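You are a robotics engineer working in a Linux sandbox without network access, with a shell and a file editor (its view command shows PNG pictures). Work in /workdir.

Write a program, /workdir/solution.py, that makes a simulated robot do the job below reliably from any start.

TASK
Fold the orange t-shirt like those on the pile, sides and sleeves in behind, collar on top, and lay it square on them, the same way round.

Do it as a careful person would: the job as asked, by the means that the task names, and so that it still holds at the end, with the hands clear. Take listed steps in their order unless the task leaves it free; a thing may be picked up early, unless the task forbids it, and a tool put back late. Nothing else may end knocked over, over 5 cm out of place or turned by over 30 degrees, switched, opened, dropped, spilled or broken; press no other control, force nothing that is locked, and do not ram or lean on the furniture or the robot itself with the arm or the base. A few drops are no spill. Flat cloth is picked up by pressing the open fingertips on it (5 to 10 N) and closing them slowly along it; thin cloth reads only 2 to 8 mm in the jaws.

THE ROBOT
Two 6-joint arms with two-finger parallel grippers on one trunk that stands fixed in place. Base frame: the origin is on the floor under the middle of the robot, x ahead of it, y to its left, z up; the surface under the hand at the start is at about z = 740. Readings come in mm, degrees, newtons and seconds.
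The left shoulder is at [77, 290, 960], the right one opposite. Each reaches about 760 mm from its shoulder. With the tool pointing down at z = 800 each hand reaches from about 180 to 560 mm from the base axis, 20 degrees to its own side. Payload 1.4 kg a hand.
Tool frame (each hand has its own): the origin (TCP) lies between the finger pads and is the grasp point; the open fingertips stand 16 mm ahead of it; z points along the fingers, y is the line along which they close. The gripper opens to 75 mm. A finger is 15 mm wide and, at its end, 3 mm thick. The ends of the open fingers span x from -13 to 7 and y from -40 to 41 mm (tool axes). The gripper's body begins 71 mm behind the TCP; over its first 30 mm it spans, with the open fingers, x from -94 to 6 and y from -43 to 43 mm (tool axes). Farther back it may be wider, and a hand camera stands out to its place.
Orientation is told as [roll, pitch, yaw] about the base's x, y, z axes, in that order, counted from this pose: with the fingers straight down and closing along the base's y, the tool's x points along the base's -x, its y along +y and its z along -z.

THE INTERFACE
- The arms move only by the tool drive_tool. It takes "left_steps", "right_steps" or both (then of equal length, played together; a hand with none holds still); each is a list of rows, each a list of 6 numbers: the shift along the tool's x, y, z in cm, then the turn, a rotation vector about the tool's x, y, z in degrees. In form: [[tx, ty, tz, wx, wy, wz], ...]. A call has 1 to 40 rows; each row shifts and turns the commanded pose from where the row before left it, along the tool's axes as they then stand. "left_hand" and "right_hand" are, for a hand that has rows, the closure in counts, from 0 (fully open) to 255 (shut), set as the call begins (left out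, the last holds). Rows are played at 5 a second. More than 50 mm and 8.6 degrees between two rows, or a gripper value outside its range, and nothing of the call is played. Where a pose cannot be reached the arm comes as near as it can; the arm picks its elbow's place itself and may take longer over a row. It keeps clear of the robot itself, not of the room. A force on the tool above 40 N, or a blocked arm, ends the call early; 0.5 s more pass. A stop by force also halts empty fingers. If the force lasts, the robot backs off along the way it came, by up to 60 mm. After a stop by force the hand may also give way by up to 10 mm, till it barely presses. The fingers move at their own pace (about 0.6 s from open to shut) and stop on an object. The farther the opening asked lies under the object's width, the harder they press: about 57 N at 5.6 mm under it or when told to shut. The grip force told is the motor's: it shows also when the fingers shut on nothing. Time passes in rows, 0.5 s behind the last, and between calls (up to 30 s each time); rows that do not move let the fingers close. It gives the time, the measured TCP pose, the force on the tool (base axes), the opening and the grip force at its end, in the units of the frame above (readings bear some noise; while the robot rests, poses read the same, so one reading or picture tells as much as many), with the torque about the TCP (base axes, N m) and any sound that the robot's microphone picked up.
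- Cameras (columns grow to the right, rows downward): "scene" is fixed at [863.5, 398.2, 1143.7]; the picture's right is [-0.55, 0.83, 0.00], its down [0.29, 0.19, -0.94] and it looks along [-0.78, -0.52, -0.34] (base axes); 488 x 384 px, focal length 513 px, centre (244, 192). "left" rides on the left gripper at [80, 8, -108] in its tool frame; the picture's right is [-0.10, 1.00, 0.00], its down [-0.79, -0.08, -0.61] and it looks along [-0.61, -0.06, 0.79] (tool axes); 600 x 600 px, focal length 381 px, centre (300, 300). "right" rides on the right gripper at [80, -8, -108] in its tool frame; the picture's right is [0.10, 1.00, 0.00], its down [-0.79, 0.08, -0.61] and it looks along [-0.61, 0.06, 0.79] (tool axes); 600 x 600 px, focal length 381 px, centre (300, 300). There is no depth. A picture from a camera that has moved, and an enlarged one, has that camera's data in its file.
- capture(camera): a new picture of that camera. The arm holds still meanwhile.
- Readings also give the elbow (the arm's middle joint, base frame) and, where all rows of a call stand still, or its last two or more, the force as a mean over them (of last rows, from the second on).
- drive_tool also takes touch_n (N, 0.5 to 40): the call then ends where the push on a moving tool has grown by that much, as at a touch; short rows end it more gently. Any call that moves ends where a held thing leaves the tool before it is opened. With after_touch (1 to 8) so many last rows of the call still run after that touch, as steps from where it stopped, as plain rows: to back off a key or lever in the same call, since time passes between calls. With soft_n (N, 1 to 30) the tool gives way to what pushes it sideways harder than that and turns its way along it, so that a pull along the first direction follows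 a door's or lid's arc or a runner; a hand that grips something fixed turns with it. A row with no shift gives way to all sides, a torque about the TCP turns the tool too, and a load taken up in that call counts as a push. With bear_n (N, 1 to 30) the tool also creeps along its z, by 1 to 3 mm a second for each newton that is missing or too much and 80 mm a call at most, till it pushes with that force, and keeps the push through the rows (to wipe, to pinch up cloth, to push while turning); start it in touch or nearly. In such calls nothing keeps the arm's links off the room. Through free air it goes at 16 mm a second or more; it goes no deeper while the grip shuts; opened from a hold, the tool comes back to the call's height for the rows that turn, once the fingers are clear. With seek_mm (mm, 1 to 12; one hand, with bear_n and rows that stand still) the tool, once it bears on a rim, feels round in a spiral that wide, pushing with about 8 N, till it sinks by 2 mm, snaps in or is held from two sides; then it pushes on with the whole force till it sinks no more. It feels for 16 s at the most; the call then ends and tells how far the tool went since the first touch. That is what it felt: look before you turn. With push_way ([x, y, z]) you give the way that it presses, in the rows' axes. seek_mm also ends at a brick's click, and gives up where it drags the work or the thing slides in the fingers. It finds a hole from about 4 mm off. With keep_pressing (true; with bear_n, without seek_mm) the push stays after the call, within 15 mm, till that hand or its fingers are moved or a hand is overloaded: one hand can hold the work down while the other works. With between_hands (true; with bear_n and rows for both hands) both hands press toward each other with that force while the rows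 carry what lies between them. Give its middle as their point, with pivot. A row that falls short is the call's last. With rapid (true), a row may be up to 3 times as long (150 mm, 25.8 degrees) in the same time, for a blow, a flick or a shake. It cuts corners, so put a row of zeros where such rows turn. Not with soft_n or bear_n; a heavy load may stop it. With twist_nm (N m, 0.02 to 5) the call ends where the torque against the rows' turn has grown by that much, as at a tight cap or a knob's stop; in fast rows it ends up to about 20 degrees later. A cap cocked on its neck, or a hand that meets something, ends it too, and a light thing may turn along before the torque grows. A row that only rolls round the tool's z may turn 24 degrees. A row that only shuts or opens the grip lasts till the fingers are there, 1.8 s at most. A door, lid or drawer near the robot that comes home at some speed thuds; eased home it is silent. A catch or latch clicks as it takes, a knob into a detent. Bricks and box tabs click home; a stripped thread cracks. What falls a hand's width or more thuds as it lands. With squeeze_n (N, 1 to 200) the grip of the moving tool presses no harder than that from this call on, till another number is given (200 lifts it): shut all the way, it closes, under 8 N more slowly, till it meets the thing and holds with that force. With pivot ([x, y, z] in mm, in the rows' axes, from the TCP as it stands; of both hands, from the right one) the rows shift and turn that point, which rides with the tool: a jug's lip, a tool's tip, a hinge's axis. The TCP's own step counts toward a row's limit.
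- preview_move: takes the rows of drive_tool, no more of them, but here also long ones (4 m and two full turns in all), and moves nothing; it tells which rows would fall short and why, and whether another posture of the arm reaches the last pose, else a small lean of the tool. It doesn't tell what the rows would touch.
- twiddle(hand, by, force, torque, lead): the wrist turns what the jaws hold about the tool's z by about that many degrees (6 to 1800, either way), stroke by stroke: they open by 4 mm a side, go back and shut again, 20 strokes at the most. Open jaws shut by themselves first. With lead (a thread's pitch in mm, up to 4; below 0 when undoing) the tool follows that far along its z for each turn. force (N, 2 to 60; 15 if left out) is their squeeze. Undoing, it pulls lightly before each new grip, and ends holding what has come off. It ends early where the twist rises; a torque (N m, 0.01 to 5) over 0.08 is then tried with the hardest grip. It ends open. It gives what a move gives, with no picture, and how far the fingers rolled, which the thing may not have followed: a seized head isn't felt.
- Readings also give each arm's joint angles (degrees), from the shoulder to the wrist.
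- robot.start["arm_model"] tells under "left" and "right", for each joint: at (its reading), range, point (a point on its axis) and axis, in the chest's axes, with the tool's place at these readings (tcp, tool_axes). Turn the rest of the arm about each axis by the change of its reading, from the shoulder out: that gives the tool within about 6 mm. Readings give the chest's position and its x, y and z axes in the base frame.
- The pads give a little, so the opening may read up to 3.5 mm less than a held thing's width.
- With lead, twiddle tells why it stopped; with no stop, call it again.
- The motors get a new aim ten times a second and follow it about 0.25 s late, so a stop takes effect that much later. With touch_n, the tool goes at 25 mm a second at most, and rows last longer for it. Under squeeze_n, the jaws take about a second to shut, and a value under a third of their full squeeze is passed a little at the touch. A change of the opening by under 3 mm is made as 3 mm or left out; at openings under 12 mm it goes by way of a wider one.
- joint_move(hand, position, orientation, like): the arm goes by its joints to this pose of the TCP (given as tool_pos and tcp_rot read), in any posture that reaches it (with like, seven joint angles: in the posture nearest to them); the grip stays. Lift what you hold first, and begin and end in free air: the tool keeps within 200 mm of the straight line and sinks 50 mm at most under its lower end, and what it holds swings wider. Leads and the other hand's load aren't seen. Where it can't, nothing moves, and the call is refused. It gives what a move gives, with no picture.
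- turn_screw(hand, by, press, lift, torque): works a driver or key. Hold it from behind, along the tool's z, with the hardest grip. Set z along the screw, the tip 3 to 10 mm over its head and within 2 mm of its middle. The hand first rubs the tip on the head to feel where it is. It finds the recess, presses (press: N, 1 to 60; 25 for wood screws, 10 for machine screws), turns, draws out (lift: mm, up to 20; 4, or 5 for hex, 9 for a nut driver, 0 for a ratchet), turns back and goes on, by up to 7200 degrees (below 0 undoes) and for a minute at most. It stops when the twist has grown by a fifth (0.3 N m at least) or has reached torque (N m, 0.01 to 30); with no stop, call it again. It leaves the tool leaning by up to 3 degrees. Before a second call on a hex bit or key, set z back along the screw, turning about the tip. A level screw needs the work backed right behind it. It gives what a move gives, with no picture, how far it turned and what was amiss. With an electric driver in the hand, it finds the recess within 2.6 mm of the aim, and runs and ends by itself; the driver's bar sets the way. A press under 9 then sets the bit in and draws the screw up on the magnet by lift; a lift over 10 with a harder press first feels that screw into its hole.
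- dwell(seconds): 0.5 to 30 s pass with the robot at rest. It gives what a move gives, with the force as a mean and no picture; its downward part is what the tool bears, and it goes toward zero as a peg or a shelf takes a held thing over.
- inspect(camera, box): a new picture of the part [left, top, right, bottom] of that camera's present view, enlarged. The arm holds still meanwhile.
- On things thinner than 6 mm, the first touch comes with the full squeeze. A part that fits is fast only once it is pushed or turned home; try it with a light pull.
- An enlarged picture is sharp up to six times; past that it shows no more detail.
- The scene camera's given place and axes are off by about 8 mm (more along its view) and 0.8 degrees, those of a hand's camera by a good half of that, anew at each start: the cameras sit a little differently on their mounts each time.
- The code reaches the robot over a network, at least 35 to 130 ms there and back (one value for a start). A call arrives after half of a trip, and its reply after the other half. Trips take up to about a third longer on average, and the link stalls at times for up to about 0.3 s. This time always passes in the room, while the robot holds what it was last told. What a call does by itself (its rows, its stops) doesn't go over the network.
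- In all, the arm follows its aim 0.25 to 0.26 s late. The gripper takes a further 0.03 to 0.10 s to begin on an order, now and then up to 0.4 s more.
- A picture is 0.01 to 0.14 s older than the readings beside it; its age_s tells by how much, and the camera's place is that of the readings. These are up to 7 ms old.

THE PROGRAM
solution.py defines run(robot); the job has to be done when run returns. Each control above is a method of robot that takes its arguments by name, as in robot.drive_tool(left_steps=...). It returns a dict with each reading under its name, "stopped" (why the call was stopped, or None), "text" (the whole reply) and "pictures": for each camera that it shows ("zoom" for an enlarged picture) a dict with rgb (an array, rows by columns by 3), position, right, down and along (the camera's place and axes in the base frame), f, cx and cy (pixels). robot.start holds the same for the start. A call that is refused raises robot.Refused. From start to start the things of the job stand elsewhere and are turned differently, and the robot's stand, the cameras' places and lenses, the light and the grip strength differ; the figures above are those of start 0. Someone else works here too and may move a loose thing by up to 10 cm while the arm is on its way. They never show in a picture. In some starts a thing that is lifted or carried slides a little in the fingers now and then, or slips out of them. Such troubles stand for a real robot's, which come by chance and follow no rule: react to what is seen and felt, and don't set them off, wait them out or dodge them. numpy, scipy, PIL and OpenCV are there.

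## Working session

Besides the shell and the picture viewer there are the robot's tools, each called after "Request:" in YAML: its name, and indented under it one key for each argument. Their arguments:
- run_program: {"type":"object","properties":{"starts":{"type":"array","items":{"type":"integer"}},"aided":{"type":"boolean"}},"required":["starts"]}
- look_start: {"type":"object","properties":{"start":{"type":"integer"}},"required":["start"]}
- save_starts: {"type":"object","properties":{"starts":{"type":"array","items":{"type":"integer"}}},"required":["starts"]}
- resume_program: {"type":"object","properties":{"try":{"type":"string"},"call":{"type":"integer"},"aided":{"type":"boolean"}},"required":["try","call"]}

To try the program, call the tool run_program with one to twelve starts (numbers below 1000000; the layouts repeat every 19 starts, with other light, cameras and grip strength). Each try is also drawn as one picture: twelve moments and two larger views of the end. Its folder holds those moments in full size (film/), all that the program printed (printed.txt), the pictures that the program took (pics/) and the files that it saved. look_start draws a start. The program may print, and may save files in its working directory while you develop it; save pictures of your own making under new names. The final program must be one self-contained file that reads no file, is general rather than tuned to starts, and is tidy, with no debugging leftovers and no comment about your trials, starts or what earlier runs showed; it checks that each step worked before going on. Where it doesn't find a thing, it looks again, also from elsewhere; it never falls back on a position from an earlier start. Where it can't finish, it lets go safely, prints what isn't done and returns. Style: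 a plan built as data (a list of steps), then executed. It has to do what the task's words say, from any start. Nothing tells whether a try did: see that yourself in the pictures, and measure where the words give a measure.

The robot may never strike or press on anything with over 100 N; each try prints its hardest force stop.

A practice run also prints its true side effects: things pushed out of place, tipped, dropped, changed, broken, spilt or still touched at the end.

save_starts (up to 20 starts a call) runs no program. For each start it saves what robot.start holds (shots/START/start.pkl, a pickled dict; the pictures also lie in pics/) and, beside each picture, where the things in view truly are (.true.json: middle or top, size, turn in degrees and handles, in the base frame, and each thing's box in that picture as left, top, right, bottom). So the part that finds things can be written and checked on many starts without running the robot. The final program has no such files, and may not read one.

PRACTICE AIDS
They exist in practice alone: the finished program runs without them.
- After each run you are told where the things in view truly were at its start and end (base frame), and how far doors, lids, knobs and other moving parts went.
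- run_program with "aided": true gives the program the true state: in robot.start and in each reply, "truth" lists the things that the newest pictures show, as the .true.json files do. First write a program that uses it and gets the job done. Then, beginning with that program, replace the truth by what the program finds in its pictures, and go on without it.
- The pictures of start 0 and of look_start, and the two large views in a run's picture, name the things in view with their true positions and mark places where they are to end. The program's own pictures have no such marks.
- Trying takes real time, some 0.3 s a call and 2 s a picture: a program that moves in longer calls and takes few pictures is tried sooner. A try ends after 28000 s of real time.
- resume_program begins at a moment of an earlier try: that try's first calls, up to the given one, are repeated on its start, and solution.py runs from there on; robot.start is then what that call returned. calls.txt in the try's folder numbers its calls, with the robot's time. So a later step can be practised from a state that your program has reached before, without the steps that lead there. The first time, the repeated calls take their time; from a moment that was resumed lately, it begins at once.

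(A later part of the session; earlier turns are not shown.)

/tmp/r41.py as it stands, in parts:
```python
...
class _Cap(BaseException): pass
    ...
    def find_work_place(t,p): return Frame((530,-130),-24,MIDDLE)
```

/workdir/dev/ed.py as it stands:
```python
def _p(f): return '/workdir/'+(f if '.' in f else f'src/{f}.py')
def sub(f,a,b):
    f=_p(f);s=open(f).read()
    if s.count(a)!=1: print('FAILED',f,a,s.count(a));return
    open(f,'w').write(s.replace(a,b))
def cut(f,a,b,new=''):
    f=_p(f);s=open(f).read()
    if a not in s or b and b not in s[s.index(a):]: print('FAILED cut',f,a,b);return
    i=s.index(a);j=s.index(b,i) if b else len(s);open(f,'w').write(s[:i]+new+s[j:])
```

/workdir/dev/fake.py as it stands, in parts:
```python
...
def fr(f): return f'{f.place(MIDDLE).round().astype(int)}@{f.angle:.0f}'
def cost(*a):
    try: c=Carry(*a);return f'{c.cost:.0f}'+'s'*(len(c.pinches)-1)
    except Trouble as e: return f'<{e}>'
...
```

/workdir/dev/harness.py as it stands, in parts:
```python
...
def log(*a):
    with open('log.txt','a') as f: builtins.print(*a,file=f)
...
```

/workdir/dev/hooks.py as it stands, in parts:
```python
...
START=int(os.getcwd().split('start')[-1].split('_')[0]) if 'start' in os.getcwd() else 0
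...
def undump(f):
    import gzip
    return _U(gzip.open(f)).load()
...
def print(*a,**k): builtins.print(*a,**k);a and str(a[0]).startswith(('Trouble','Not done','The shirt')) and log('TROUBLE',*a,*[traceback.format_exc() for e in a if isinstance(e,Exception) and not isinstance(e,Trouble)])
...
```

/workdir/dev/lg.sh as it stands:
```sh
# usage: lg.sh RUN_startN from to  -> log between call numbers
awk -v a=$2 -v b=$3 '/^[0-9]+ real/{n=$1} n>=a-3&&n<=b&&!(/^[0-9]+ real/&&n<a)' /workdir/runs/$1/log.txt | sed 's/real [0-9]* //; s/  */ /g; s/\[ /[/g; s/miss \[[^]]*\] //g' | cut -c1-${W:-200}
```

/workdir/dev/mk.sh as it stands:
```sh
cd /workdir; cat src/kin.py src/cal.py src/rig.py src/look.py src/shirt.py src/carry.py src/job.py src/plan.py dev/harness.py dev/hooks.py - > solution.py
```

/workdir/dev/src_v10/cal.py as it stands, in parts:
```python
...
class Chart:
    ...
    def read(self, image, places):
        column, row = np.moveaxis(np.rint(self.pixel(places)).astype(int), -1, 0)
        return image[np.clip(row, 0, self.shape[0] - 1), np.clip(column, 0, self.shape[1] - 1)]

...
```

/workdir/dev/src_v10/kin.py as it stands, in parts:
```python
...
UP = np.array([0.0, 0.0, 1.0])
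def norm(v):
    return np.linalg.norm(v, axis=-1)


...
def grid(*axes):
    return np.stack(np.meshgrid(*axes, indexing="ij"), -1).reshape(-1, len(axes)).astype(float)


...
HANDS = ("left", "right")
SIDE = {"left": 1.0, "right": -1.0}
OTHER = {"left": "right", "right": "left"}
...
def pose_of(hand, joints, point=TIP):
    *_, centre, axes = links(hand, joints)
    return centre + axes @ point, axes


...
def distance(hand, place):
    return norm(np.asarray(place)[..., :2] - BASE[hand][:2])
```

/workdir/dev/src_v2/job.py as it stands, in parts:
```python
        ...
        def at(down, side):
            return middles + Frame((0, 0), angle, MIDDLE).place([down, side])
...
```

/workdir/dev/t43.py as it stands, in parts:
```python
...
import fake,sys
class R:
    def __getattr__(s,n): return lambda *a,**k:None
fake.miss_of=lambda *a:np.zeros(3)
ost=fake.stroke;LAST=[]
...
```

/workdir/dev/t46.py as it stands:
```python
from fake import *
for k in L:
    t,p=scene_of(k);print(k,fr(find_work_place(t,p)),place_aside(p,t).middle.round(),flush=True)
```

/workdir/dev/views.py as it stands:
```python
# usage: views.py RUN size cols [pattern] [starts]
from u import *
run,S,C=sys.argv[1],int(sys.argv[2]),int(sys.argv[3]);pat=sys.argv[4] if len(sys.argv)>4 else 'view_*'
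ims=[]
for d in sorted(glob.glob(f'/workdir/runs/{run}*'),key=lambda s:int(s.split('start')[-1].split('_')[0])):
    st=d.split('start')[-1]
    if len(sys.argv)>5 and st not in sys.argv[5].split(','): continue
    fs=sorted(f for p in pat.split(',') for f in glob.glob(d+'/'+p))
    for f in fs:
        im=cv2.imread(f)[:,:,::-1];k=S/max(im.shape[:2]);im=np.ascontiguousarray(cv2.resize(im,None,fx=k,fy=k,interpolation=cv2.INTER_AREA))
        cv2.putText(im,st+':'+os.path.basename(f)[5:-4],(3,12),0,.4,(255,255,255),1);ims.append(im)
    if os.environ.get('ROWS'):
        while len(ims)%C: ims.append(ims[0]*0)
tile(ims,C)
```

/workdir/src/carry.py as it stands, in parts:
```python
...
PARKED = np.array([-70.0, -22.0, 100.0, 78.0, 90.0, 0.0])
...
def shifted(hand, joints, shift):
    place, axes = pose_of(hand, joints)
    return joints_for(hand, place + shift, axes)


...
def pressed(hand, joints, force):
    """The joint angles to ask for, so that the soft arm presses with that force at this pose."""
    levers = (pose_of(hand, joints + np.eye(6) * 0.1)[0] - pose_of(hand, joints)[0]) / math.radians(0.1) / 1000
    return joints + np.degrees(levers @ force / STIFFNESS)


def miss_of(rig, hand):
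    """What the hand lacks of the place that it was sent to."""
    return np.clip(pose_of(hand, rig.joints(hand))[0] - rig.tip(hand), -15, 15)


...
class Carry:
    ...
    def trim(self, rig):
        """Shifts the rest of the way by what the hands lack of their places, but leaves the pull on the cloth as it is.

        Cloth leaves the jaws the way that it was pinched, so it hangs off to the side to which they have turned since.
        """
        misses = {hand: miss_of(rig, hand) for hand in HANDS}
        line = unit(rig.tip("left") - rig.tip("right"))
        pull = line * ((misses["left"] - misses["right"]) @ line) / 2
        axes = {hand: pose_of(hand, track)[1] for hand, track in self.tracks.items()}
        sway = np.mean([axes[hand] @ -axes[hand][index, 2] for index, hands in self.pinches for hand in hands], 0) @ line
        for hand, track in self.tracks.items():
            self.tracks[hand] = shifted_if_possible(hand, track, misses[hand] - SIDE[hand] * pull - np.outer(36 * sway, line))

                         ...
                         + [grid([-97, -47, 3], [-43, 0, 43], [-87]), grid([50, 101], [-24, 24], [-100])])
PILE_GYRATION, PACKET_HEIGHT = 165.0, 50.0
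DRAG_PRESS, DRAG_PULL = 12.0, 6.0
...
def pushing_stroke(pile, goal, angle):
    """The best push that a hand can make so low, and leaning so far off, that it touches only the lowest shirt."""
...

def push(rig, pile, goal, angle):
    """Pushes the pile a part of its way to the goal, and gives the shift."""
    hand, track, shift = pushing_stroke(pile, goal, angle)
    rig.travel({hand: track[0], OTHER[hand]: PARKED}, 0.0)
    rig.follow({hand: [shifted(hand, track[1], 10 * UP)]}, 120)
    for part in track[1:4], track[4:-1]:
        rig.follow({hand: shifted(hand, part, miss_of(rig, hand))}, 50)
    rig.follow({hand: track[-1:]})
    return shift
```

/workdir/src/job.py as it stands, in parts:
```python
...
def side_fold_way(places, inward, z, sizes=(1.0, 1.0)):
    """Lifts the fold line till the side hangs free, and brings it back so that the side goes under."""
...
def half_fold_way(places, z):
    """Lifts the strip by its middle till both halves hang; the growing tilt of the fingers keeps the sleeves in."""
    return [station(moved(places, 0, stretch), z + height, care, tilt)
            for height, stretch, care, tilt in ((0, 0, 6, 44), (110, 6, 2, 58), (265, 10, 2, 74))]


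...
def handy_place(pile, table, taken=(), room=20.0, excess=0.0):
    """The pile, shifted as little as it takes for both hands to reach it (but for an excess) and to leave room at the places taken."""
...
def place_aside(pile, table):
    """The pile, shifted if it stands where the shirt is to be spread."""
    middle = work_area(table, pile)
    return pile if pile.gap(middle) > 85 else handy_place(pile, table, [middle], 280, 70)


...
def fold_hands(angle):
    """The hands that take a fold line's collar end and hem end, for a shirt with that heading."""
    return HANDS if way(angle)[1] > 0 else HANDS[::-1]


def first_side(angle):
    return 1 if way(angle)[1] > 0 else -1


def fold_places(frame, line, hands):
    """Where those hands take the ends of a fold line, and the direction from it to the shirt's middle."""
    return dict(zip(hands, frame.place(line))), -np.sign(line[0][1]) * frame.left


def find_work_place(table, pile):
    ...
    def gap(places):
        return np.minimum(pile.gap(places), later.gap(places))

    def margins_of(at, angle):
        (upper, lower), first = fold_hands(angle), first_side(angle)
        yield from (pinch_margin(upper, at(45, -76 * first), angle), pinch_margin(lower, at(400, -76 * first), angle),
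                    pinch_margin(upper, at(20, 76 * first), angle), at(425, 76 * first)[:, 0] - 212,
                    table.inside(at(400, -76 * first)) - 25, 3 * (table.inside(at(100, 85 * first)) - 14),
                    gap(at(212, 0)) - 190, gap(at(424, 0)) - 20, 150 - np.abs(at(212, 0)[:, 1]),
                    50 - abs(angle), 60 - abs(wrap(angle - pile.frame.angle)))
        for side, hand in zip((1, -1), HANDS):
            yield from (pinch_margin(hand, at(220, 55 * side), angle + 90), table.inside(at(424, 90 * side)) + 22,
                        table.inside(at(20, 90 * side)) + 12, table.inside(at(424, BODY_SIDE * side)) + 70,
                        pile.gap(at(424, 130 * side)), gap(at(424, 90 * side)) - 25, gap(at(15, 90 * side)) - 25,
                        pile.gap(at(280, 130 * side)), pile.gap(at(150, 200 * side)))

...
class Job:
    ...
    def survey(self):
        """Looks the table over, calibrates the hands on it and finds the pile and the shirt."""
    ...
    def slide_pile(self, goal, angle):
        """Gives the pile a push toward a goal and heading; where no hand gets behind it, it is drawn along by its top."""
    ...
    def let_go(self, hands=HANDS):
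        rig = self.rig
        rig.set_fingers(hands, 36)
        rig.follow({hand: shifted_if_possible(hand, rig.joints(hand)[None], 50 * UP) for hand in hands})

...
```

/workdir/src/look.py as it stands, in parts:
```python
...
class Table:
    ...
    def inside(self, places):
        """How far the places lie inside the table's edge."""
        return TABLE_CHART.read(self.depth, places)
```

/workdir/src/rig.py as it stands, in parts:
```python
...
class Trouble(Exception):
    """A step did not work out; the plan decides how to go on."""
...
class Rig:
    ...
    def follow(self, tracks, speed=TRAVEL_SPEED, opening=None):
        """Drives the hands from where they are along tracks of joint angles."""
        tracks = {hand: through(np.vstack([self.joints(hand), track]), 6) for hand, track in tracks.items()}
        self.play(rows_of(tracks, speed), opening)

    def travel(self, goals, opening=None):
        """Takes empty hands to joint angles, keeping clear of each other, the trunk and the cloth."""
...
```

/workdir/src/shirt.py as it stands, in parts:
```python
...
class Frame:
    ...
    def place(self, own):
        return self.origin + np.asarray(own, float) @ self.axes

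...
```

```bash
cd /workdir; grep "stopped in row" runs/041_start1132/log.txt runs/041_start1113/log.txt -h | grep -v TROUBLE | sed 's/real [0-9]*//; s/stops so far.*//; s/hand): the force.*reading //' | tr -s ' ' ; awk '/## *and_lay/{f=1} f{print} /^TROUBLE/{f=0}' runs/041_start1132/log.txt | tr -s ' ' | grep '^PINCH\|^CARRY\|^ \[' | cut -c1-100 | awk '/^ \[/{n++; if(n>1) next} /^CARRY/{n=0} {print}'
python3 - <<'E'
exec(open('dev/ed.py').read())
sub('job','gap(at(212, 0)) - 190, gap(at(424, 0)) - 20,','pile.gap(at(212, 0)) - 190, gap(at(212, 0)) - 130, gap(at(424, 0)) - 20,')
E
sh dev/mk.sh </dev/null; cd dev; cat > t49.py <<'E'
from fake import *
import fake,sys
ob=fake.best_frames;R=[]
def bf(*a): r=ob(*a);R[:]=r;return r
fake.best_frames=bf
for run,call in [a.split(':') for a in sys.argv[1:]]:
  job=undump(f'/workdir/runs/{run}/state_{int(call):03d}.pkl')[0];t,p=job.table,job.pile
  with contextlib.suppress(Trouble): print(run,fr(job.work_place),'->',fr(find_work_place(t,p)))
  for c,f in R[:12]:
    H=fold_hands(f.angle);s1=first_side(f.angle)
    st=half_fold_way({h:f.place([220,55*SIDE[h]]) for h in HANDS},740);ln=lambda f,s:fold_places(f,[[45,76*s],[400,76*s]],H)
    print('  ',fr(f),round(c,1),'x2',cost(side_fold_way(*ln(f,-s1),740),p.floor)[:14],'x3',cost(st,p.floor)[:14],t.inside(f.place(grid([0,424],[-85,85]))))
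E
export OMP_NUM_THREADS=1; python3 t49.py 041_start1113:33 >/tmp/a & python3 t49.py 041_start1132:30 > /tmp/b; wait; cat /tmp/a /tmp/b
```

```text
112 sim 238.3 stopped in row 7 (right | r7 [ 36 -632 752 -110 -3] miss [25 31 -6] F [0.5 0.2 0.1] w 0.0 
125 sim 261.1 stopped in row 8 (right | r11 [ 92 -590 749 -107 1] miss [11 24 -4] F [0.8 0.4 0.4] w 0.0 
137 sim 280.9 stopped in row 6 (right | r7 [ 106 -608 750 -65 19] miss [23 34 -3] F [-1.1 0.5 -0.2] w 0.0 
152 sim 307.4 stopped in row 7 (right | r7 [ 124 -580 749 -29 43] miss [18 25 -3] F [-0.3 0.2 0.3] w 0.0 
164 sim 329.3 stopped in row 6 (right | r7 [ 174 -584 750 -29 44] miss [19 36 -4] F [0. 1. 0.1] w 0.0 
195 sim 389.1 stopped in row 5 (right | r7 [ 257 -456 763 -89 -4] miss [ 31 34 -22] F [ 0.1 -0.3 0.8] w 0.0 
206 sim 406.1 stopped in row 5 (right | r5 [ 230 -413 764 -140 -5] miss [ 3 -1 -7] F [ 0.3 -0.1 -0.1] w 0.0 
218 sim 424.0 stopped in row 6 (right | r6 [ 244 -392 762 -142 -2] miss [ 19 11 -20] F [ 0.3 -1. 1.4] w 0.0 
368 sim 735.6 stopped in row 8 (right | r11 [ 90 -579 750 -106 1] miss [ 8 22 -6] F [-0.4 -0.1 0.1] w 0.0 
145 sim 284.5 stopped in row 7 (right | r11 [ 129 -633 752 -38 45] miss [ 13 27 -12] F [-0.2 0.2 1. ] w 0.0 
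185 sim 348.1 stopped in row 5 (right | r8 [ 151 -587 751 -24 45] miss [ 19 45 -12] F [ 0.5 1.2 -0.4] w 0.0 
196 sim 369.9 stopped in row 4 (right | r4 [ 141 -472 769 -14 -10] miss [ 1 0 -14] F [-0.2 -0.1 0.3] w 0.0 
210 sim 394.2 stopped in row 4 (right | r4 [ 140 -470 769 -14 -10] miss [ 1 -1 -14] F [ 0. 0.6 -0.2] w 0.0 
320 sim 639.5 stopped in row 6 (left hand): the force on the tool passed its limit at 40 N (the readings | l9 [ 307 -250 749 -57 45] miss [-18 -2 -18] F [-0.1 -0.4 -0.6] w 0.0 
CARRY cost 79.6 [(1, ('right',)), (4, ('left',))]
 [570 -63 742 -81 44] [ 477 -140 753 -66 -30]
PINCH 68 r5.0
PINCH 68 l1.7
PINCH 75.0 l3.0
PINCH 75.0 l3.6
CARRY cost 77.2 [(1, ('right',)), (4, ('left',))]
 [566 -55 744 -78 44] [ 477 -136 755 -63 -30]
PINCH 68 r7.9
PINCH 68 l4.0
PINCH 75.0 l4.0
PINCH 75.0 l4.0
041_start1113 [ 530 -130]@-24 -> [ 520 -150]@-16
   [ 520 -150]@-16 13.4 x2 6 x3 8 [249.6 267.2  61.9 -19.5]
   [ 520 -120]@-68 16.4 x2 5 x3 <the hands wou [346.5 271.8 -42.4  28.3]
   [ 520 -120]@-62 17.1 x2 6 x3 <the hands wou [358.5 265.  -42.4  10.6]
   [ 520 -150]@-24 17.1 x2 5 x3 13 [255.2 271.   40.7 -23. ]
   [ 530 -120]@-74 17.7 x2 8 x3 <the hands wou [337.6 271.4 -31.8  52.7]
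   [ 510 -120]@-56 18.5 x2 5 x3 62s [349.9 269.8 -46.  -10.6]
   [ 530 -130]@-80 22.0 x2 6 x3 <the hands wou [323.5 277.3 -21.2  81.3]
   [ 520 -110]@-50 23.6 x2 7 x3 58s [328.7 264.5 -40.7 -23. ]
   [ 530 -140]@-86 33.9 x2 6 x3 <the left hand [310.8 285.1  -7.1 107.8]
   [560 -60]@-92 37.4 x2 12 x3 <the hands wou [254.6 311.9 -32.6  93.7]
   [ 500 -150]@-32 38.0 x2 5 x3 15 [285.3 275.4   5.6 -33.6]
   [ 520 -110]@-44 41.7 x2 7 x3 33 [313.5 266.4 -31.8 -31.8]
041_start1132 [ 530 -100]@-50 -> [ 520 -150]@-16
   [ 520 -150]@-16 11.5 x2 6 x3 8 [204.  198.9  65.4 -17.7]
   [ 520 -140]@-24 15.3 x2 5 x3 12 [219.5 194.1  37.2 -28.3]
   [ 520 -120]@-68 15.7 x2 5 x3 <the hands wou [350.  227.  -40.7  28.3]
   [ 520 -120]@-62 16.2 x2 6 x3 <the hands wou [339.6 214.7 -40.7  10.6]
   [ 510 -120]@-56 17.3 x2 5 x3 62s [328.7 214.7 -44.2 -10.6]
   [ 520 -130]@-74 17.9 x2 5 x3 <the hands wou [341.2 237.7 -31.8  51.3]
   [ 520 -110]@-50 22.9 x2 7 x3 58s [301.3 200.7 -38.9 -23. ]
   [ 530 -130]@-80 23.7 x2 6 x3 <the hands wou [327.  243.8 -21.2  79.6]
   [ 500 -150]@-32 32.8 x2 5 x3 15 [255.9 205.    9.  -31.8]
   [560 -60]@-92 36.0 x2 12 x3 <the hands wou [258.1 268.2 -33.6  90.2]
   [550 -70]@-86 36.2 x2 12 x3 <the hands wou [279.3 256.2 -42.4  69. ]
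   [ 520 -110]@-44 41.2 x2 7 x3 33 [282.  196.5 -30.1 -31.8]
```

```bash
cd /workdir && python3 - <<'E'
exec(open('dev/ed.py').read())
cut('carry','def push(rig, pile, goal, angle):','','''def push(rig, pile, goal, angle):
    """Feels for the table beside the pile, pushes the pile a part of its way just above that, and gives the shift."""
    hand, track, shift = pushing_stroke(pile, goal, angle)
    rig.travel({hand: track[0], OTHER[hand]: PARKED}, 0.0)
    rig.follow({hand: [shifted(hand, track[1], 30 * UP)]}, 120)
    rig.follow({hand: [track[1], pressed(hand, shifted(hand, track[1], -8 * UP), -3 * UP)]}, 30)
    rise = rig.tip(hand)[2] + PUSH_CLEARANCE - pose_of(hand, track[1])[0][2]
    if rise > 20:
        raise Trouble("the fingers have come down on the pile")
    for part in track[1:2], track[2:4], track[4:-1]:
        rig.follow({hand: shifted(hand, part, rise * UP + miss_of(rig, hand) * (len(part) > 1))}, 50)
    rig.follow({hand: track[-1:]})
    return shift


''')
sub('carry','PILE_GYRATION, PACKET_HEIGHT = 165.0, 50.0','PILE_GYRATION, PACKET_HEIGHT, PUSH_CLEARANCE = 165.0, 50.0, 6.0')
sub('carry','np.outer(36 * sway, line)','np.outer(54 * sway, line)')
sub('carry','''    for part in track[1:2], track[2:4], track[4:-1]:
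        rig.follow({hand: shifted(hand, part, rise * UP + miss_of(rig, hand) * (len(part) > 1))}, 50)
''','''    track[1:-1] = shifted(hand, track[1:-1], rise * UP)
    rig.follow({hand: track[1:2]}, 50)
    for part in track[1:4], track[4:-1]:
        rig.follow({hand: shifted(hand, part, miss_of(rig, hand))}, 50)
''')
sub('dev/t43.py','''class R:
''','''class R:
    def tip(s,h): return np.array([0,0,742.])
''')
E
sh dev/mk.sh </dev/null; cd dev; export OMP_NUM_THREADS=1; python3 t43.py 041_start1113:33 041_start1132:30 041_start1117:18 >/tmp/a & python3 t46.py > /tmp/b; wait; cat /tmp/a /tmp/b
cd ..; cat > /tmp/r42.py <<'E'
def run(robot):
    job=Job(robot);job.survey();home=job.pile.shifted(0.)
    goal={11:(300,-470),15:place_aside(job.pile,job.table).middle}.get(START%19,handy_place(job.pile,job.table).middle)
    for g,a in ((np.array(goal),job.work_place.angle),(home.middle,home.frame.angle)):
        for k in range(4):
            if norm(job.pile.middle-g)<22: break
            try: job.slide_pile(g,a)
            except Trouble as e: print('Trouble',e);job.let_go()
E
sh dev/mk.sh </tmp/r42.py
```

```text
041_start1113 home [ 129.4 -566.8] aside [ 129.4 -566.8] work [ 520 -150]@-16
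  sleeve gap [742.1 771.6]
  goal [ 329.4 -346.8] 4
    push r [  73. -685.  748.  -38.   43.] -> [ 184. -507.] -39 margin -79 0.1
  goal [ 343.6 -337.2] 15
    push r [ 129. -620.  748.  -29.   35.] -> [ 236. -443.] -34 margin -38 0.1
  goal [ 350.7 -333.5] 21
    push r [ 192. -561.  748.  -19.   43.] -> [ 282. -375.] -29 margin -48 0.1
  goal [ 356.8 -330.2] 27
    push r [ 215. -476.  748.  -36.   -9.] -> [ 343. -321.] -23 margin 14 0.1
  goal [ 368.5 -326.3] 36
    drag r [ 417. -336.  778.   94.    0.] -> [ 368. -326.] -23 margin 36 2.7
  lay ['41s', '24', '24', '24'] gap 23.0
    push r [ 492. -249.  748.  -32.   43.] -> [ 313. -385.] -30 margin -17 0.1
    push r [ 431. -313.  748.  -42.   43.] -> [ 255. -443.] -35 margin -34 0.1
    push r [ 365. -372.  748.  -53.   35.] -> [ 196. -501.] -40 margin -78 0.1
    push r [ 311. -438.  748.  -74.   43.] -> [ 139. -558.] -47 margin -130 0.1
041_start1132 home [ 124.8 -571.3] aside [ 124.8 -571.3] work [ 520 -150]@-16
  sleeve gap [751.8 782.1]
  goal [ 334.8 -346.3] 8
    push r [  64. -680.  748.  -39.   20.] -> [ 181. -511.] -38 margin -77 0.1
  goal [ 345.9 -336.1] 18
    push r [ 130. -625.  748.  -30.   35.] -> [ 231. -446.] -32 margin -45 0.1
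  goal [ 356.2 -331. ] 26
    push r [ 191. -564.  748.  -20.   43.] -> [ 275. -377.] -27 margin -54 0.1
  goal [ 365.3 -326.6] 33
    push r [ 212. -478.  748.    8.   43.] -> [ 335. -321.] -22 margin 6 0.1
  goal [ 365.4 -320.8] 36
    push r [ 282. -428.  748.    8.   43.] -> [ 348. -306.] -20 margin 19 0.5
  lay ["<the arms would be in each other's way>", '26', '27', '26'] gap 15.0
    push r [ 468. -223.  748.  -28.   43.] -> [ 296. -368.] -27 margin -33 0.1
    push r [ 410. -291.  748.  -40.   43.] -> [ 244. -430.] -34 margin -46 0.1
    push r [ 351. -355.  748.  -51.   35.] -> [ 192. -492.] -40 margin -68 0.1
    push r [ 281. -408.  748.  -83.   43.] -> [ 137. -556.] -42 margin -119 0.1
041_start1117 home [611.2 109.4] aside [ 701.2 -140.6] work [510 170]@16
    push l [673. 241. 748.  16.  25.] -> [578.  31.] 46 margin 61 0.1
    push l [505. 129. 748.  35.  18.] -> [628. -38.] 46 margin 49 0.1
    push l [554.  60. 748.  19.  43.] -> [ 677. -107.] 47 margin 20 0.1
    push r [603. -10. 748.  32.  43.] -> [ 701. -141.] 47 margin -21 0.1
  sleeve gap [ -2.6 -31.7]
  goal [601.2 -45.6] 76
    drag r [ 661. -103.  777.  125.   -5.] -> [601. -46.] 47 margin 76 2.3
  lay ['<the hands would wring the cloth or meet each other>', '53', '45', '43'] gap 18.0
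    push r [ 651. -167.  748.   -9.   25.] -> [563.  30.] 45 margin 75 0.1
    push r [494. -98. 748. -43.  13.] -> [607. 102.] 46 margin -2 0.1
0 [470 110]@16 [ 463. -353.]
2 [490 130]@16 [ 513. -203.]
3 [470 110]@16 [ 463. -253.]
6 [470 120]@16 [ 463. -203.]
9 [490 120]@16 [ 513. -303.]
10 [470 110]@16 [ 463. -303.]
16 [490 120]@16 [ 513. -253.]
1 [490 140]@16 [ 789. -134.]
17 [460 100]@24 [ 718. -205.]
15 [510 160]@16 [ 702. -147.]
11 [ 520 -150]@-16 [ 148. -577.]
```

Request:
run_program:
  starts: [1113,1132,1117,1106]
  aided: true

```text
start 1113: the program ran to its end; ended at 217 s after 104 calls; force stops 0; side effects: none; picture: runs/042_start1113/film.png
truly, at the start (base frame, mm): orange t-shirt middle [415.0, -329.0, 766.0], its own corners (two of the hem, then the upper outer ends) [[422.0, -346.0, 741.0], [441.0, -282.0, 741.0], [452.0, -241.0, 745.0], [407.0, -428.0, 741.0]], the middle of its top edge [498.0, -249.0, 741.0], 24% lying open; folded orange t-shirt middle [148.0, -577.0, 771.0], turned -134.0 degrees; folded orange t-shirt middle [150.0, -573.0, 750.0], turned -136.0 degrees
truly, at the end (base frame, mm): orange t-shirt middle [442.0, -322.0, 760.0], its own corners (two of the hem, then the upper outer ends) [[459.0, -329.0, 741.0], [452.0, -264.0, 741.0], [448.0, -223.0, 746.0], [456.0, -433.0, 741.0]], the middle of its top edge [493.0, -212.0, 741.0], 25% lying open; folded orange t-shirt middle [151.0, -565.0, 771.0], turned -133.0 degrees; folded orange t-shirt middle [159.0, -566.0, 750.0], turned -134.0 degrees

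start 1132: the program ran to its end; ended at 214 s after 106 calls; force stops 0; side effects: none; picture: runs/042_start1132/film.png
truly, at the start (base frame, mm): orange t-shirt middle [415.0, -329.0, 766.0], its own corners (two of the hem, then the upper outer ends) [[422.0, -346.0, 741.0], [441.0, -282.0, 741.0], [452.0, -241.0, 745.0], [407.0, -428.0, 741.0]], the middle of its top edge [498.0, -249.0, 741.0], 24% lying open; folded orange t-shirt middle [148.0, -577.0, 771.0], turned -134.0 degrees; folded orange t-shirt middle [150.0, -573.0, 750.0], turned -136.0 degrees
truly, at the end (base frame, mm): orange t-shirt middle [447.0, -315.0, 761.0], its own corners (two of the hem, then the upper outer ends) [[460.0, -328.0, 741.0], [456.0, -261.0, 741.0], [454.0, -219.0, 745.0], [458.0, -424.0, 741.0]], the middle of its top edge [501.0, -212.0, 741.0], 25% lying open; folded orange t-shirt middle [134.0, -558.0, 771.0], turned -145.0 degrees; folded orange t-shirt middle [135.0, -564.0, 750.0], turned -147.0 degrees

start 1117: the program ran to its end; ended at 208 s after 92 calls; force stops 0; side effects: party tee pile was pushed out of place; picture: runs/042_start1117/film.png
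truly, at the start (base frame, mm): orange t-shirt middle [287.0, 449.0, 766.0], its own corners (two of the hem, then the upper outer ends) [[306.0, 451.0, 741.0], [251.0, 488.0, 741.0], [215.0, 511.0, 745.0], [378.0, 411.0, 741.0]], the middle of its top edge [237.0, 552.0, 741.0], 24% lying open; folded orange t-shirt middle [612.0, 113.0, 771.0], turned -44.0 degrees; folded orange t-shirt middle [609.0, 114.0, 750.0], turned -46.0 degrees
truly, at the end (base frame, mm): orange t-shirt middle [287.0, 449.0, 766.0], its own corners (two of the hem, then the upper outer ends) [[306.0, 451.0, 741.0], [251.0, 488.0, 741.0], [215.0, 511.0, 745.0], [378.0, 411.0, 741.0]], the middle of its top edge [237.0, 552.0, 741.0], 24% lying open

start 1106: the program ran to its end; ended at 103 s after 51 calls; force stops 1, the hardest at 40 N; side effects: none; picture: runs/042_start1106/film.png
truly, at the start (base frame, mm): orange t-shirt middle [513.0, 196.0, 766.0], its own corners (two of the hem, then the upper outer ends) [[531.0, 201.0, 741.0], [470.0, 228.0, 741.0], [432.0, 245.0, 745.0], [609.0, 174.0, 741.0]], the middle of its top edge [446.0, 290.0, 741.0], 24% lying open
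truly, at the end (base frame, mm): orange t-shirt middle [513.0, 196.0, 766.0], its own corners (two of the hem, then the upper outer ends) [[531.0, 201.0, 741.0], [470.0, 228.0, 741.0], [432.0, 245.0, 745.0], [609.0, 174.0, 741.0]], the middle of its top edge [446.0, 290.0, 741.0], 24% lying open
Trouble a move was cut short: stopped in row 3 (right hand): the force on the tool passed its limit at 40 N (the readings are from after the stop); the commanded pose is now the measured one
```

```bash
cd /workdir; for s in 1113 1132; do grep '^PILEAT' runs/042_start$s/log.txt | cut -c14-45 | tr -s ' ' | tr '\n' ';'; echo; done; for s in 1117 1106; do echo == $s; grep -v 'w 7[45]' runs/042_start$s/log.txt | grep -v '| l.*| r' | sed 's/real [0-9]* sim [0-9.]*//; s/stops so far.*//; s/hand): the force.*reading //; s/w 0.0//' | tr -s ' ' ; done;  cd dev; ROWS=1 python3 views.py 042 190 10 'view_*slid*'
```

```text
 [ 173.2 -500.1] -29.0 margin -5; [ 215.2 -435.8] -18.5 margin -8; [ 257.5 -444.5] -8.5 margin -55; [ 305.3 -451.5] -4.5 margin -11; [ 217.5 -446.9] -13.0 margin -8; [ 169.3 -499.2] -29.0 margin -5; [ 118.3 -550.2] -44.5 margin -1; [ 135.6 -559.8] -43.0 margin -1;
 [ 171.8 -502.5] -29.0 margin -5; [ 211.5 -435.8] -15.0 margin -8; [ 255.8 -447. ] -2.0 margin -62; [ 302.8 -453.9] -1.0 margin -15; [ 219.1 -454.8] -12.0 margin -8; [ 176.7 -504.9] -36.0 margin -6; [ 118.7 -554.5] -56.0 margin -1;
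== 1117
PILE [611.5 107.8] 47.0 [ 4.5 226.5 -89.7 92. ] 776.7 table 740.1 WORK [510. 180.] 16.0
GOAL [ 706.5 -142.2] 16
14 | l4 [672 239 779 16 25] miss [ 2 1 -4] F [-1.6 -0.4 0. ] 
15 | l9 [673 239 741 16 24] miss [ -5 2 -18] F [-1.9 1.7 2.1] 
16 | l3 [672 240 744 17 23] miss [2 1 3] F [ 2.1 0.2 -0.8] 
17 | l7 [655 193 745 16 25] miss [-1 -5 5] F [ 3.3 1. -1.8] 
18 | l10 [640 156 756 15 26] miss [-1 0 -4] F [-4. 0.6 0.1] 
19 | l3 [620 184 837 16 24] miss [1 2 4] F [ 1.9 -0.3 -1.2] 
PILEAT pushed [576.1 25.5] 49.5 margin 64 off [-35.4 -82.3]
GOAL [ 706.5 -142.2] 16
24 | l4 [516 144 775 37 18] miss [ 1 -1 0] F [-1. 0.4 0. ] 
25 | l9 [515 143 738 37 18] miss [ -4 1 -11] F [-3.4 2.5 5.2] 
26 | l2 [516 142 740 37 17] miss [2 0 4] F [ 0.1 0.1 -0.9] 
27 | l7 [561 99 757 37 20] miss [-6 -2 -8] F [-3.2 2. 2.1] 
28 | l9 [581 63 760 35 23] miss [-17 10 -24] F [ 1.1 -0.7 1.5] 
29 | l3 [546 89 845 37 18] miss [1 0 0] F [-0.4 -0.3 0. ] 
PILEAT pushed [611.8 -41.1] 36.5 margin 66 off [ 0.3 -148.9]
GOAL [ 706.5 -142.2] 16
34 | l4 [562 74 775 21 43] miss [2 0 0] F [-1.2 0.5 0.5] 
35 | l9 [562 74 740 20 43] miss [ -6 3 -16] F [-4. 2.1 5.5] 
36 | l3 [562 73 742 20 43] miss [2 1 4] F [ 0.6 0. -2.6] 
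37 | l7 [606 32 761 20 46] miss [ -6 -3 -11] F [-2.7 2.1 1.1] 
38 | l10 [623 -10 762 18 49] miss [-15 12 -27] F [ 1.8 -1.8 1.3] 
39 | l3 [587 12 843 20 44] miss [-2 3 -3] F [ 2. -1.3 -1.3] 
PILEAT pushed [ 647.1 -108.5] 21.0 margin 47 off [ 35.6 -216.3]
GOAL [ 706.5 -142.2] 16
44 | l4 [594 0 777 37 24] miss [ 1 -1 -2] F [-1.7 1. 0. ] 
45 | l10 [608 -6 759 34 30] miss [-21 9 -37] F [-1.6 0.8 3.3] 
46 | l5 [597 -2 762 37 25] miss [-2 1 3] F [ 0.9 -1.1 -1.9] 
47 | l5 [619 -27 770 37 25] miss [-1 -1 -1] F [-2.4 0.3 0.1] 
48 | l7 [623 -38 762 37 25] miss [1 2 2] F [ 2. -0.4 -1.1] 
49 | l2 [602 -21 846 37 25] miss [-4 2 -5] F [ 1.8 -2.2 -0.9] 
PILEAT pushed [ 655.4 -136.4] 17.5 margin 20 off [ 43.9 -244.2]
GOAL [611.5 107.8] 47
54 | r4 [ 676 -257 779 -1 35] miss [ 1 1 -4] F [ 1.7 -0.5 -0.3] 
55 | r9 [ 673 -256 733 -2 34] miss [ -2 0 -10] F [-2.7 -0.7 3.1] 
56 | r2 [ 674 -256 735 -2 34] miss [3 0 4] F [ 2. -0.1 -0.5] 
57 | r7 [ 660 -204 737 -2 34] miss [3 2 6] F [ 2.4 -0.4 -0.9] 
58 | r9 [ 655 -174 748 -1 36] miss [ 0 1 -3] F [-2.3 0.4 0.8] 
59 | r3 [ 632 -192 845 -1 35] miss [-1 -1 -1] F [ 3.5 -0.1 -0.1] 
PILEAT pushed [668.8 -70.4] -4.5 margin 0 off [ 57.3 -178.1]
GOAL [611.5 107.8] 47
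64 | r4 [ 696 -192 776 -3 43] miss [ 3 0 -1] F [-4.1 0.7 0.3] 
65 | r10 [ 696 -192 735 -3 43] miss [ -4 -1 -14] F [-4.7 -1. 4.2] 
66 | r3 [ 696 -192 737 -3 43] miss [3 0 4] F [-1. -0.4 0.1] 
67 | r7 [ 686 -143 738 -4 42] miss [1 6 8] F [ 2.1 0. -0.5] 
68 | r10 [ 673 -105 740 -3 43] miss [5 1 9] F [-1.4 -0.6 -0.6] 
69 | r3 [ 651 -127 838 -2 44] miss [0 0 2] F [ 1. 0.4 -0.5] 
PILEAT pushed [655.9 -0.3] -7.5 margin 35 off [ 44.4 -108. ]
GOAL [611.5 107.8] 47
74 | r4 [ 693 -125 775 3 43] miss [2 0 0] F [-4.9 -1. 1.1] 
75 | r10 [ 693 -125 737 3 43] miss [ -6 -2 -16] F [-5.2 -1.5 3.1] 
76 | r3 [ 694 -125 738 3 43] miss [ 1 -1 4] F [ 3. -0.4 -0.1] 
77 | r7 [682 -77 739 2 42] miss [1 7 8] F [ 5.3 0.3 -1.1] 
78 | r10 [673 -36 742 3 42] miss [5 1 8] F [ 2.8 1.3 -0.1] 
79 | r3 [655 -63 838 4 44] miss [-1 1 3] F [ 3.4 1.2 -0.6] 
PILEAT pushed [627.7 72.8] 1.0 margin 42 off [ 16.2 -34.9]
GOAL [611.5 107.8] 47
84 | r4 [714 -45 780 131 25] miss [ 0 0 -5] F [-2.2 -1.6 0.6] 
85 | r10 [712 -45 736 131 25] miss [ -6 -3 -18] F [-0.1 -0.6 3.3] 
86 | r3 [713 -45 737 131 25] miss [1 0 5] F [ 1.3 0.2 -1.2] 
87 | r4 [701 -17 739 131 24] miss [2 5 8] F [-0.9 -0.2 -0.1] 
88 | r7 [699 -4 743 131 24] miss [3 0 6] F [ 1.2 0.1 -0.1] 
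89 | r3 [689 -34 842 132 24] miss [-2 -3 -1] F [ 4.7 1.2 -0.2] 
PILEAT pushed [611.6 102.7] 6.0 margin 35 off [ 0.1 -5.1]
== 1106
PILE [ 779.7 -139.7] 47.0 [ 2.5 224.5 -93. 92.3] 775.9 table 740.4 WORK [500. 150.] 16.0
GOAL [ 624.7 -139.7] 16
14 | r9 [ 693 -147 774 116 -6] miss [-30 -8 -60] F [-4.5 -0.8 12.8] 
15 | r18 [ 547 -145 776 117 -8] miss [-56 -13 -49] F [3.9 0.3 6.3] 
16 | r5 [ 515 -158 879 117 -7] miss [1 5 2] F [ 0. -0.8 -1.7] 
PILEAT pushed [ 633. -141.] 48.5 margin 27 off [-146.7 -1.4]
GOAL [ 779.7 -139.7] 47
21 | r4 [ 492 -207 774 -59 -10] miss [6 0 1] F [-2.5 -0.1 1.2] 
22 | r8 [ 490 -208 730 -59 -10] miss [2 0 0] F [ 0.5 -0.9 1.3] 
23 | r1 [ 492 -208 731 -59 -10] miss [5 1 5] F [-0.5 -0.4 0.2] 
24 | r7 [ 549 -184 741 -59 -10] miss [5 5 0] F [-1.9 -1.7 1.4] 
25 stopped in row 3 (right | r9 [ 562 -179 745 -59 -10] miss [16 17 -9] F [ 1.4 -0.3 0.1] 
27 joint_move 59.7 [430.5, -291.2, 1246.5] {'hand': 'right', 'position': [426.8833170032145, -290.43375211722696, 1247.844925403971], 'orientation': [36.73234676382386, 34.72155216997534, -101.61039580649442], 'like': [-16.2, 2.3, 0.0, 60.9, 78.2, 61.0, 107.4]}
PILEAT pushed [ 682.7 -113.7] 47.0 margin 12 off [-97. 26.]
TROUBLE Trouble a move was cut short: stopped in row 3 (right hand): the force on the tool passed its limit at 40 N (the readings are from after the stop); the commanded pose is now the measured one
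GOAL [ 779.7 -139.7] 47
33 | r4 [565 -62 776 69 24] miss [2 1 0] F [0.8 0.6 0.2] 
34 | r9 [566 -60 742 68 25] miss [ -5 -4 -17] F [-3.6 0.6 4.6] 
35 | r3 [566 -61 744 69 24] miss [1 0 3] F [-0.6 0.1 -0.6] 
36 | r7 [623 -74 762 67 28] miss [ -2 -9 -10] F [-2.7 0. 2.3] 
37 | r10 [663 -98 764 64 34] miss [-19 -5 -26] F [3.2 1.5 1.7] 
38 | r3 [617 -94 842 68 26] miss [-2 0 -1] F [ 2.4 0.9 -0.1] 
PILEAT pushed [ 747.3 -149.2] 44.0 margin -56 off [-32.4 -9.6]
GOAL [ 779.7 -139.7] 47
43 | r4 [ 630 -230 775 -29 43] miss [2 0 0] F [-2.8 0.1 0.7] 
44 | r9 [ 631 -230 742 -30 43] miss [ -8 -1 -18] F [-8.7 -1.9 7.9] 
45 | r3 [ 631 -231 744 -30 43] miss [0 1 4] F [-0.1 -0.1 0.2] 
46 | r4 [ 667 -220 762 -29 45] miss [ -6 3 -11] F [-3. -1.3 2.2] 
47 | r7 [ 678 -211 764 -27 50] miss [-22 -3 -27] F [2.8 0.2 2. ] 
48 | r3 [ 634 -220 842 -29 44] miss [-1 -1 -1] F [ 2. 0.3 -1.2] 
PILEAT pushed [ 768.6 -131.4] 49.0 margin -69 off [-11.1 8.3]
```

View /workdir/pics/a.png

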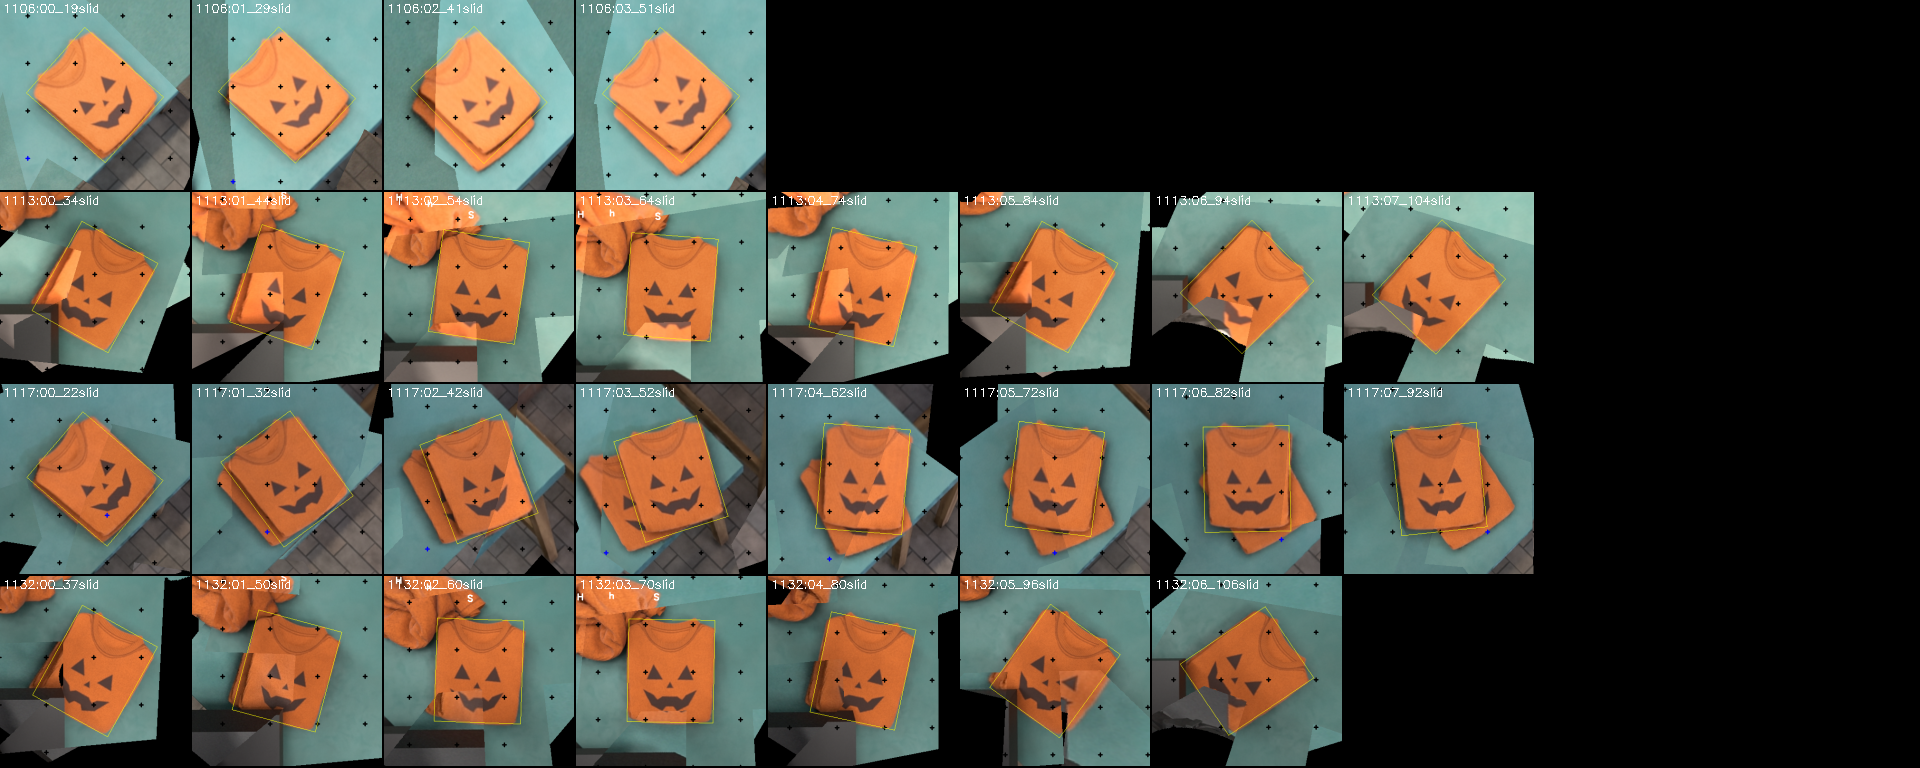

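```bash
cd /workdir; cat > dev/ps.py <<'E'
import re,sys,glob
for d in sorted(sum([glob.glob(f'/workdir/runs/{a}*') for a in sys.argv[1:]],[])):
    o=None;print(d[14:])
    for l in open(d+'/log.txt'):
        if l.startswith('GOAL'): o=''
        elif l.startswith('PILEAT') and o is not None: print('  ',o,'=>',' '.join(l.split('margin')[0].split()[2:]));o=None
        elif o is not None and l.count('|')==1 and ' w 0' in l:
            m=re.search(r'\| (\w)\d+ \[(.*?)\] miss \[(.*?)\] F \[(.*?)\]',l);p,mi,F=[[float(x) for x in m[i].split()] for i in(2,3,4)]
            if p[2]>800: continue
            if not o: o=f'{m[1]} {p[0]:.0f},{p[1]:.0f} y{p[3]:.0f} l{p[4]:.0f}:'
            o+=f' {p[2]-700:.0f}({mi[2]:.0f}|{(mi[0]**2+mi[1]**2)**.5:.0f})'+'!'*('stopped' in l)
E
python3 dev/ps.py 042_start1113 042_start1132 041_start1117 041_start110 041_start1119 040_start1100 040_start1098 039_start1065
```

```text
039_start1065
   r 696,-134 y-95 l-6: 72(-60|33) 73(-51|62) => [ 639.6 -133.6] 47.0
040_start1098
   r 618,36 y-79 l-6: 74(-58|31) 74(-51|47) => [655.3 -93.1] 43.5
040_start1100
   r 668,-156 y118 l-5: 67(-51|27) 70(-50|54) => [ 646.7 -123.6] 51.5
041_start1103
   r 697,-143 y-96 l-6: 74(-62|33) 75(-52|65) => [ 640.7 -147.7] 37.0
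   r 516,-214 y-61 l-10: 56(-1|1) 48(-4|4) 43(-1|4) => [ 710.1 -108.4] 46.0
   r 585,-65 y68 l24: 56(-1|2) 44(0|7) 44(1|4) => [ 772.1 -137.7] 55.0
041_start1106
   r 690,-146 y117 l-6: 71(-57|30) 74(-47|56) => [ 632.5 -137. ] 48.5
   r 512,-86 y68 l24: 55(0|3) 46(0|8) 41(5|1) => [ 694.4 -180.7] 51.0
   r 551,-245 y-22 l35: 57(-1|3) 50(-6|4) 40(0|5) => [ 770.1 -143.7] 48.5
041_start1117
   l 664,249 y17 l25: 58(-3|0) 43(0|15) 49(-4|2) => [584.1 23.4] 49.5
   l 515,130 y36 l17: 54(1|2) 46(0|3) 42(4|1) => [626.4 -37.9] 38.0
   l 527,40 y26 l25: 56(-1|2) 48(-3|2) 43(0|4) => [684.2 -89.6] 49.5
   l 639,42 y-114 l24: 57(-1|1) 48(-4|4) 44(-3|5) => [ 703.4 -127.5] 43.0
   r 652,-92 y126 l-5: 74(-51|26) 76(-47|48) => [610. -36.1] 44.0
   r 661,-151 y8 l34: 58(-3|4) 42(1|13) 49(-3|2) => [581.9 51.5] 35.5
   r 512,-96 y-43 l17: 55(0|3) 53(-7|8) 40(-2|6) => [606.8 101.3] 46.0
041_start1119
   r 669,-165 y117 l-5: 73(-55|28) 74(-51|53) => [ 635.4 -128.3] 49.5
   r 540,-49 y69 l24: 59(-4|5) 47(-7|9) 45(-8|8) => [ 717.1 -196.9] 51.5
042_start1113
   r 68,-678 y-38 l20: 75(-1|3) 51(-19|4) 54(3|5) 57(2|6) 59(0|0) => [ 173.2 -500.1] -29.0
   r 105,-598 y-83 l-10: 75(-1|2) 49(-16|1) 52(3|3) 55(3|4) 57(1|1) => [ 215.2 -435.8] -18.5
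   r 65,-444 y-183 l-9: 76(-1|3) 47(-13|7) 53(0|2) 54(-1|3) 51(1|7) => [ 257.5 -444.5] -8.5
   r 117,-444 y-185 l-8: 74(1|3) 46(-11|5) 52(0|4) 53(-1|4) 52(-1|4) => [ 305.3 -451.5] -4.5
   r 443,-450 y-7 l-3: 75(-1|2) 42(-11|3) 45(3|3) 49(3|6) 51(0|2) => [ 217.5 -446.9] -13.0
   r 324,-348 y-11 l-9: 76(-1|0) 43(-9|1) 48(1|2) 48(2|4) 50(1|1) => [ 169.3 -499.2] -29.0
   r 253,-403 y-86 l43: 75(-1|3) 44(-9|1) 49(1|2) 48(2|4) 53(-2|1) => [ 118.3 -550.2] -44.5
   r -14,-483 y-212 l-9: 74(0|4) 49(-15|5) 55(0|5) 56(-2|2) 54(0|2) => [ 135.6 -559.8] -43.0
042_start1132
   r 66,-680 y-39 l16: 78(-3|2) 53(-21|4) 57(3|5) 61(1|6) 60(1|2) => [ 171.8 -502.5] -29.0
   r 102,-601 y-83 l-9: 76(-1|3) 52(-18|1) 55(2|3) 58(3|4) 60(0|2) => [ 211.5 -435.8] -15.0
   r 64,-442 y-181 l-9: 76(-1|4) 49(-13|5) 56(-1|2) 56(-2|5) 54(-2|4) => [ 255.8 -447. ] -2.0
   r 115,-451 y-185 l-8: 77(-1|4) 45(-10|5) 51(0|2) 52(-1|9) 52(-1|0) => [ 302.8 -453.9] -1.0
   r 441,-445 y-7 l-3: 79(-3|1) 40(-7|1) 42(3|4) 46(3|3) 50(-1|1) => [ 219.1 -454.8] -12.0
   r 322,-354 y-37 l24: 76(-1|2) 41(-6|6) 46(1|4) 46(1|2) 47(0|2) => [ 176.7 -504.9] -36.0
   r 268,-422 y-77 l43: 77(-1|4) 42(-7|3) 47(1|4) 50(-1|4) 48(-2|4) => [ 118.7 -554.5] -56.0
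```

```bash
cd /workdir && python3 - <<'E'
exec(open('dev/ed.py').read())
cut('carry','def push(rig, pile, goal, angle):','','''def feel_floor(rig, hand, joints):
    """Lowers the fingertips slowly past that pose, and gives the height at which they come to bear."""
    rig.follow({hand: [shifted(hand, joints, 30 * UP)]}, 120)
    rig.follow({hand: [joints, pressed(hand, shifted(hand, joints, -13 * UP), -2 * UP)]}, 30)
    return rig.tip(hand)[2]


def push(rig, pile, goal, angle):
    """Pushes the pile a part of its way to the goal, just above the table, and gives the shift."""
    hand, track, shift = pushing_stroke(pile, goal, angle)
    rig.travel({hand: track[0], OTHER[hand]: PARKED}, 0.0)
    first, floor = pose_of(hand, track[1])[0], feel_floor(rig, hand, track[1])
    track[1:-1] = shifted(hand, track[1:-1], (floor + np.interp(distance(hand, first), [400, 540], [7, 3]) - first[2]) * UP)
    for part, share in (track[1:4], 0.0), (track[4:-1], 0.5):
        if rig.tip(hand)[2] > (floor + 14 if share else pile.bottom + 17):
            rig.follow({hand: track[:1]})
            raise Trouble("the fingers have got on top of the lowest shirt")
        rig.follow({hand: shifted(hand, part, share * miss_of(rig, hand))}, 50)
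    rig.follow({hand: track[-1:]})
    return shift


''')
sub('carry','PILE_GYRATION, PACKET_HEIGHT, PUSH_CLEARANCE = 165.0, 50.0, 6.0','PILE_GYRATION, PACKET_HEIGHT = 150.0, 50.0')
sub('dev/ps.py','if p[2]>800: continue','if p[2]>770: continue')
E
sh dev/mk.sh </tmp/r42.py
```

```text
(no output)
```

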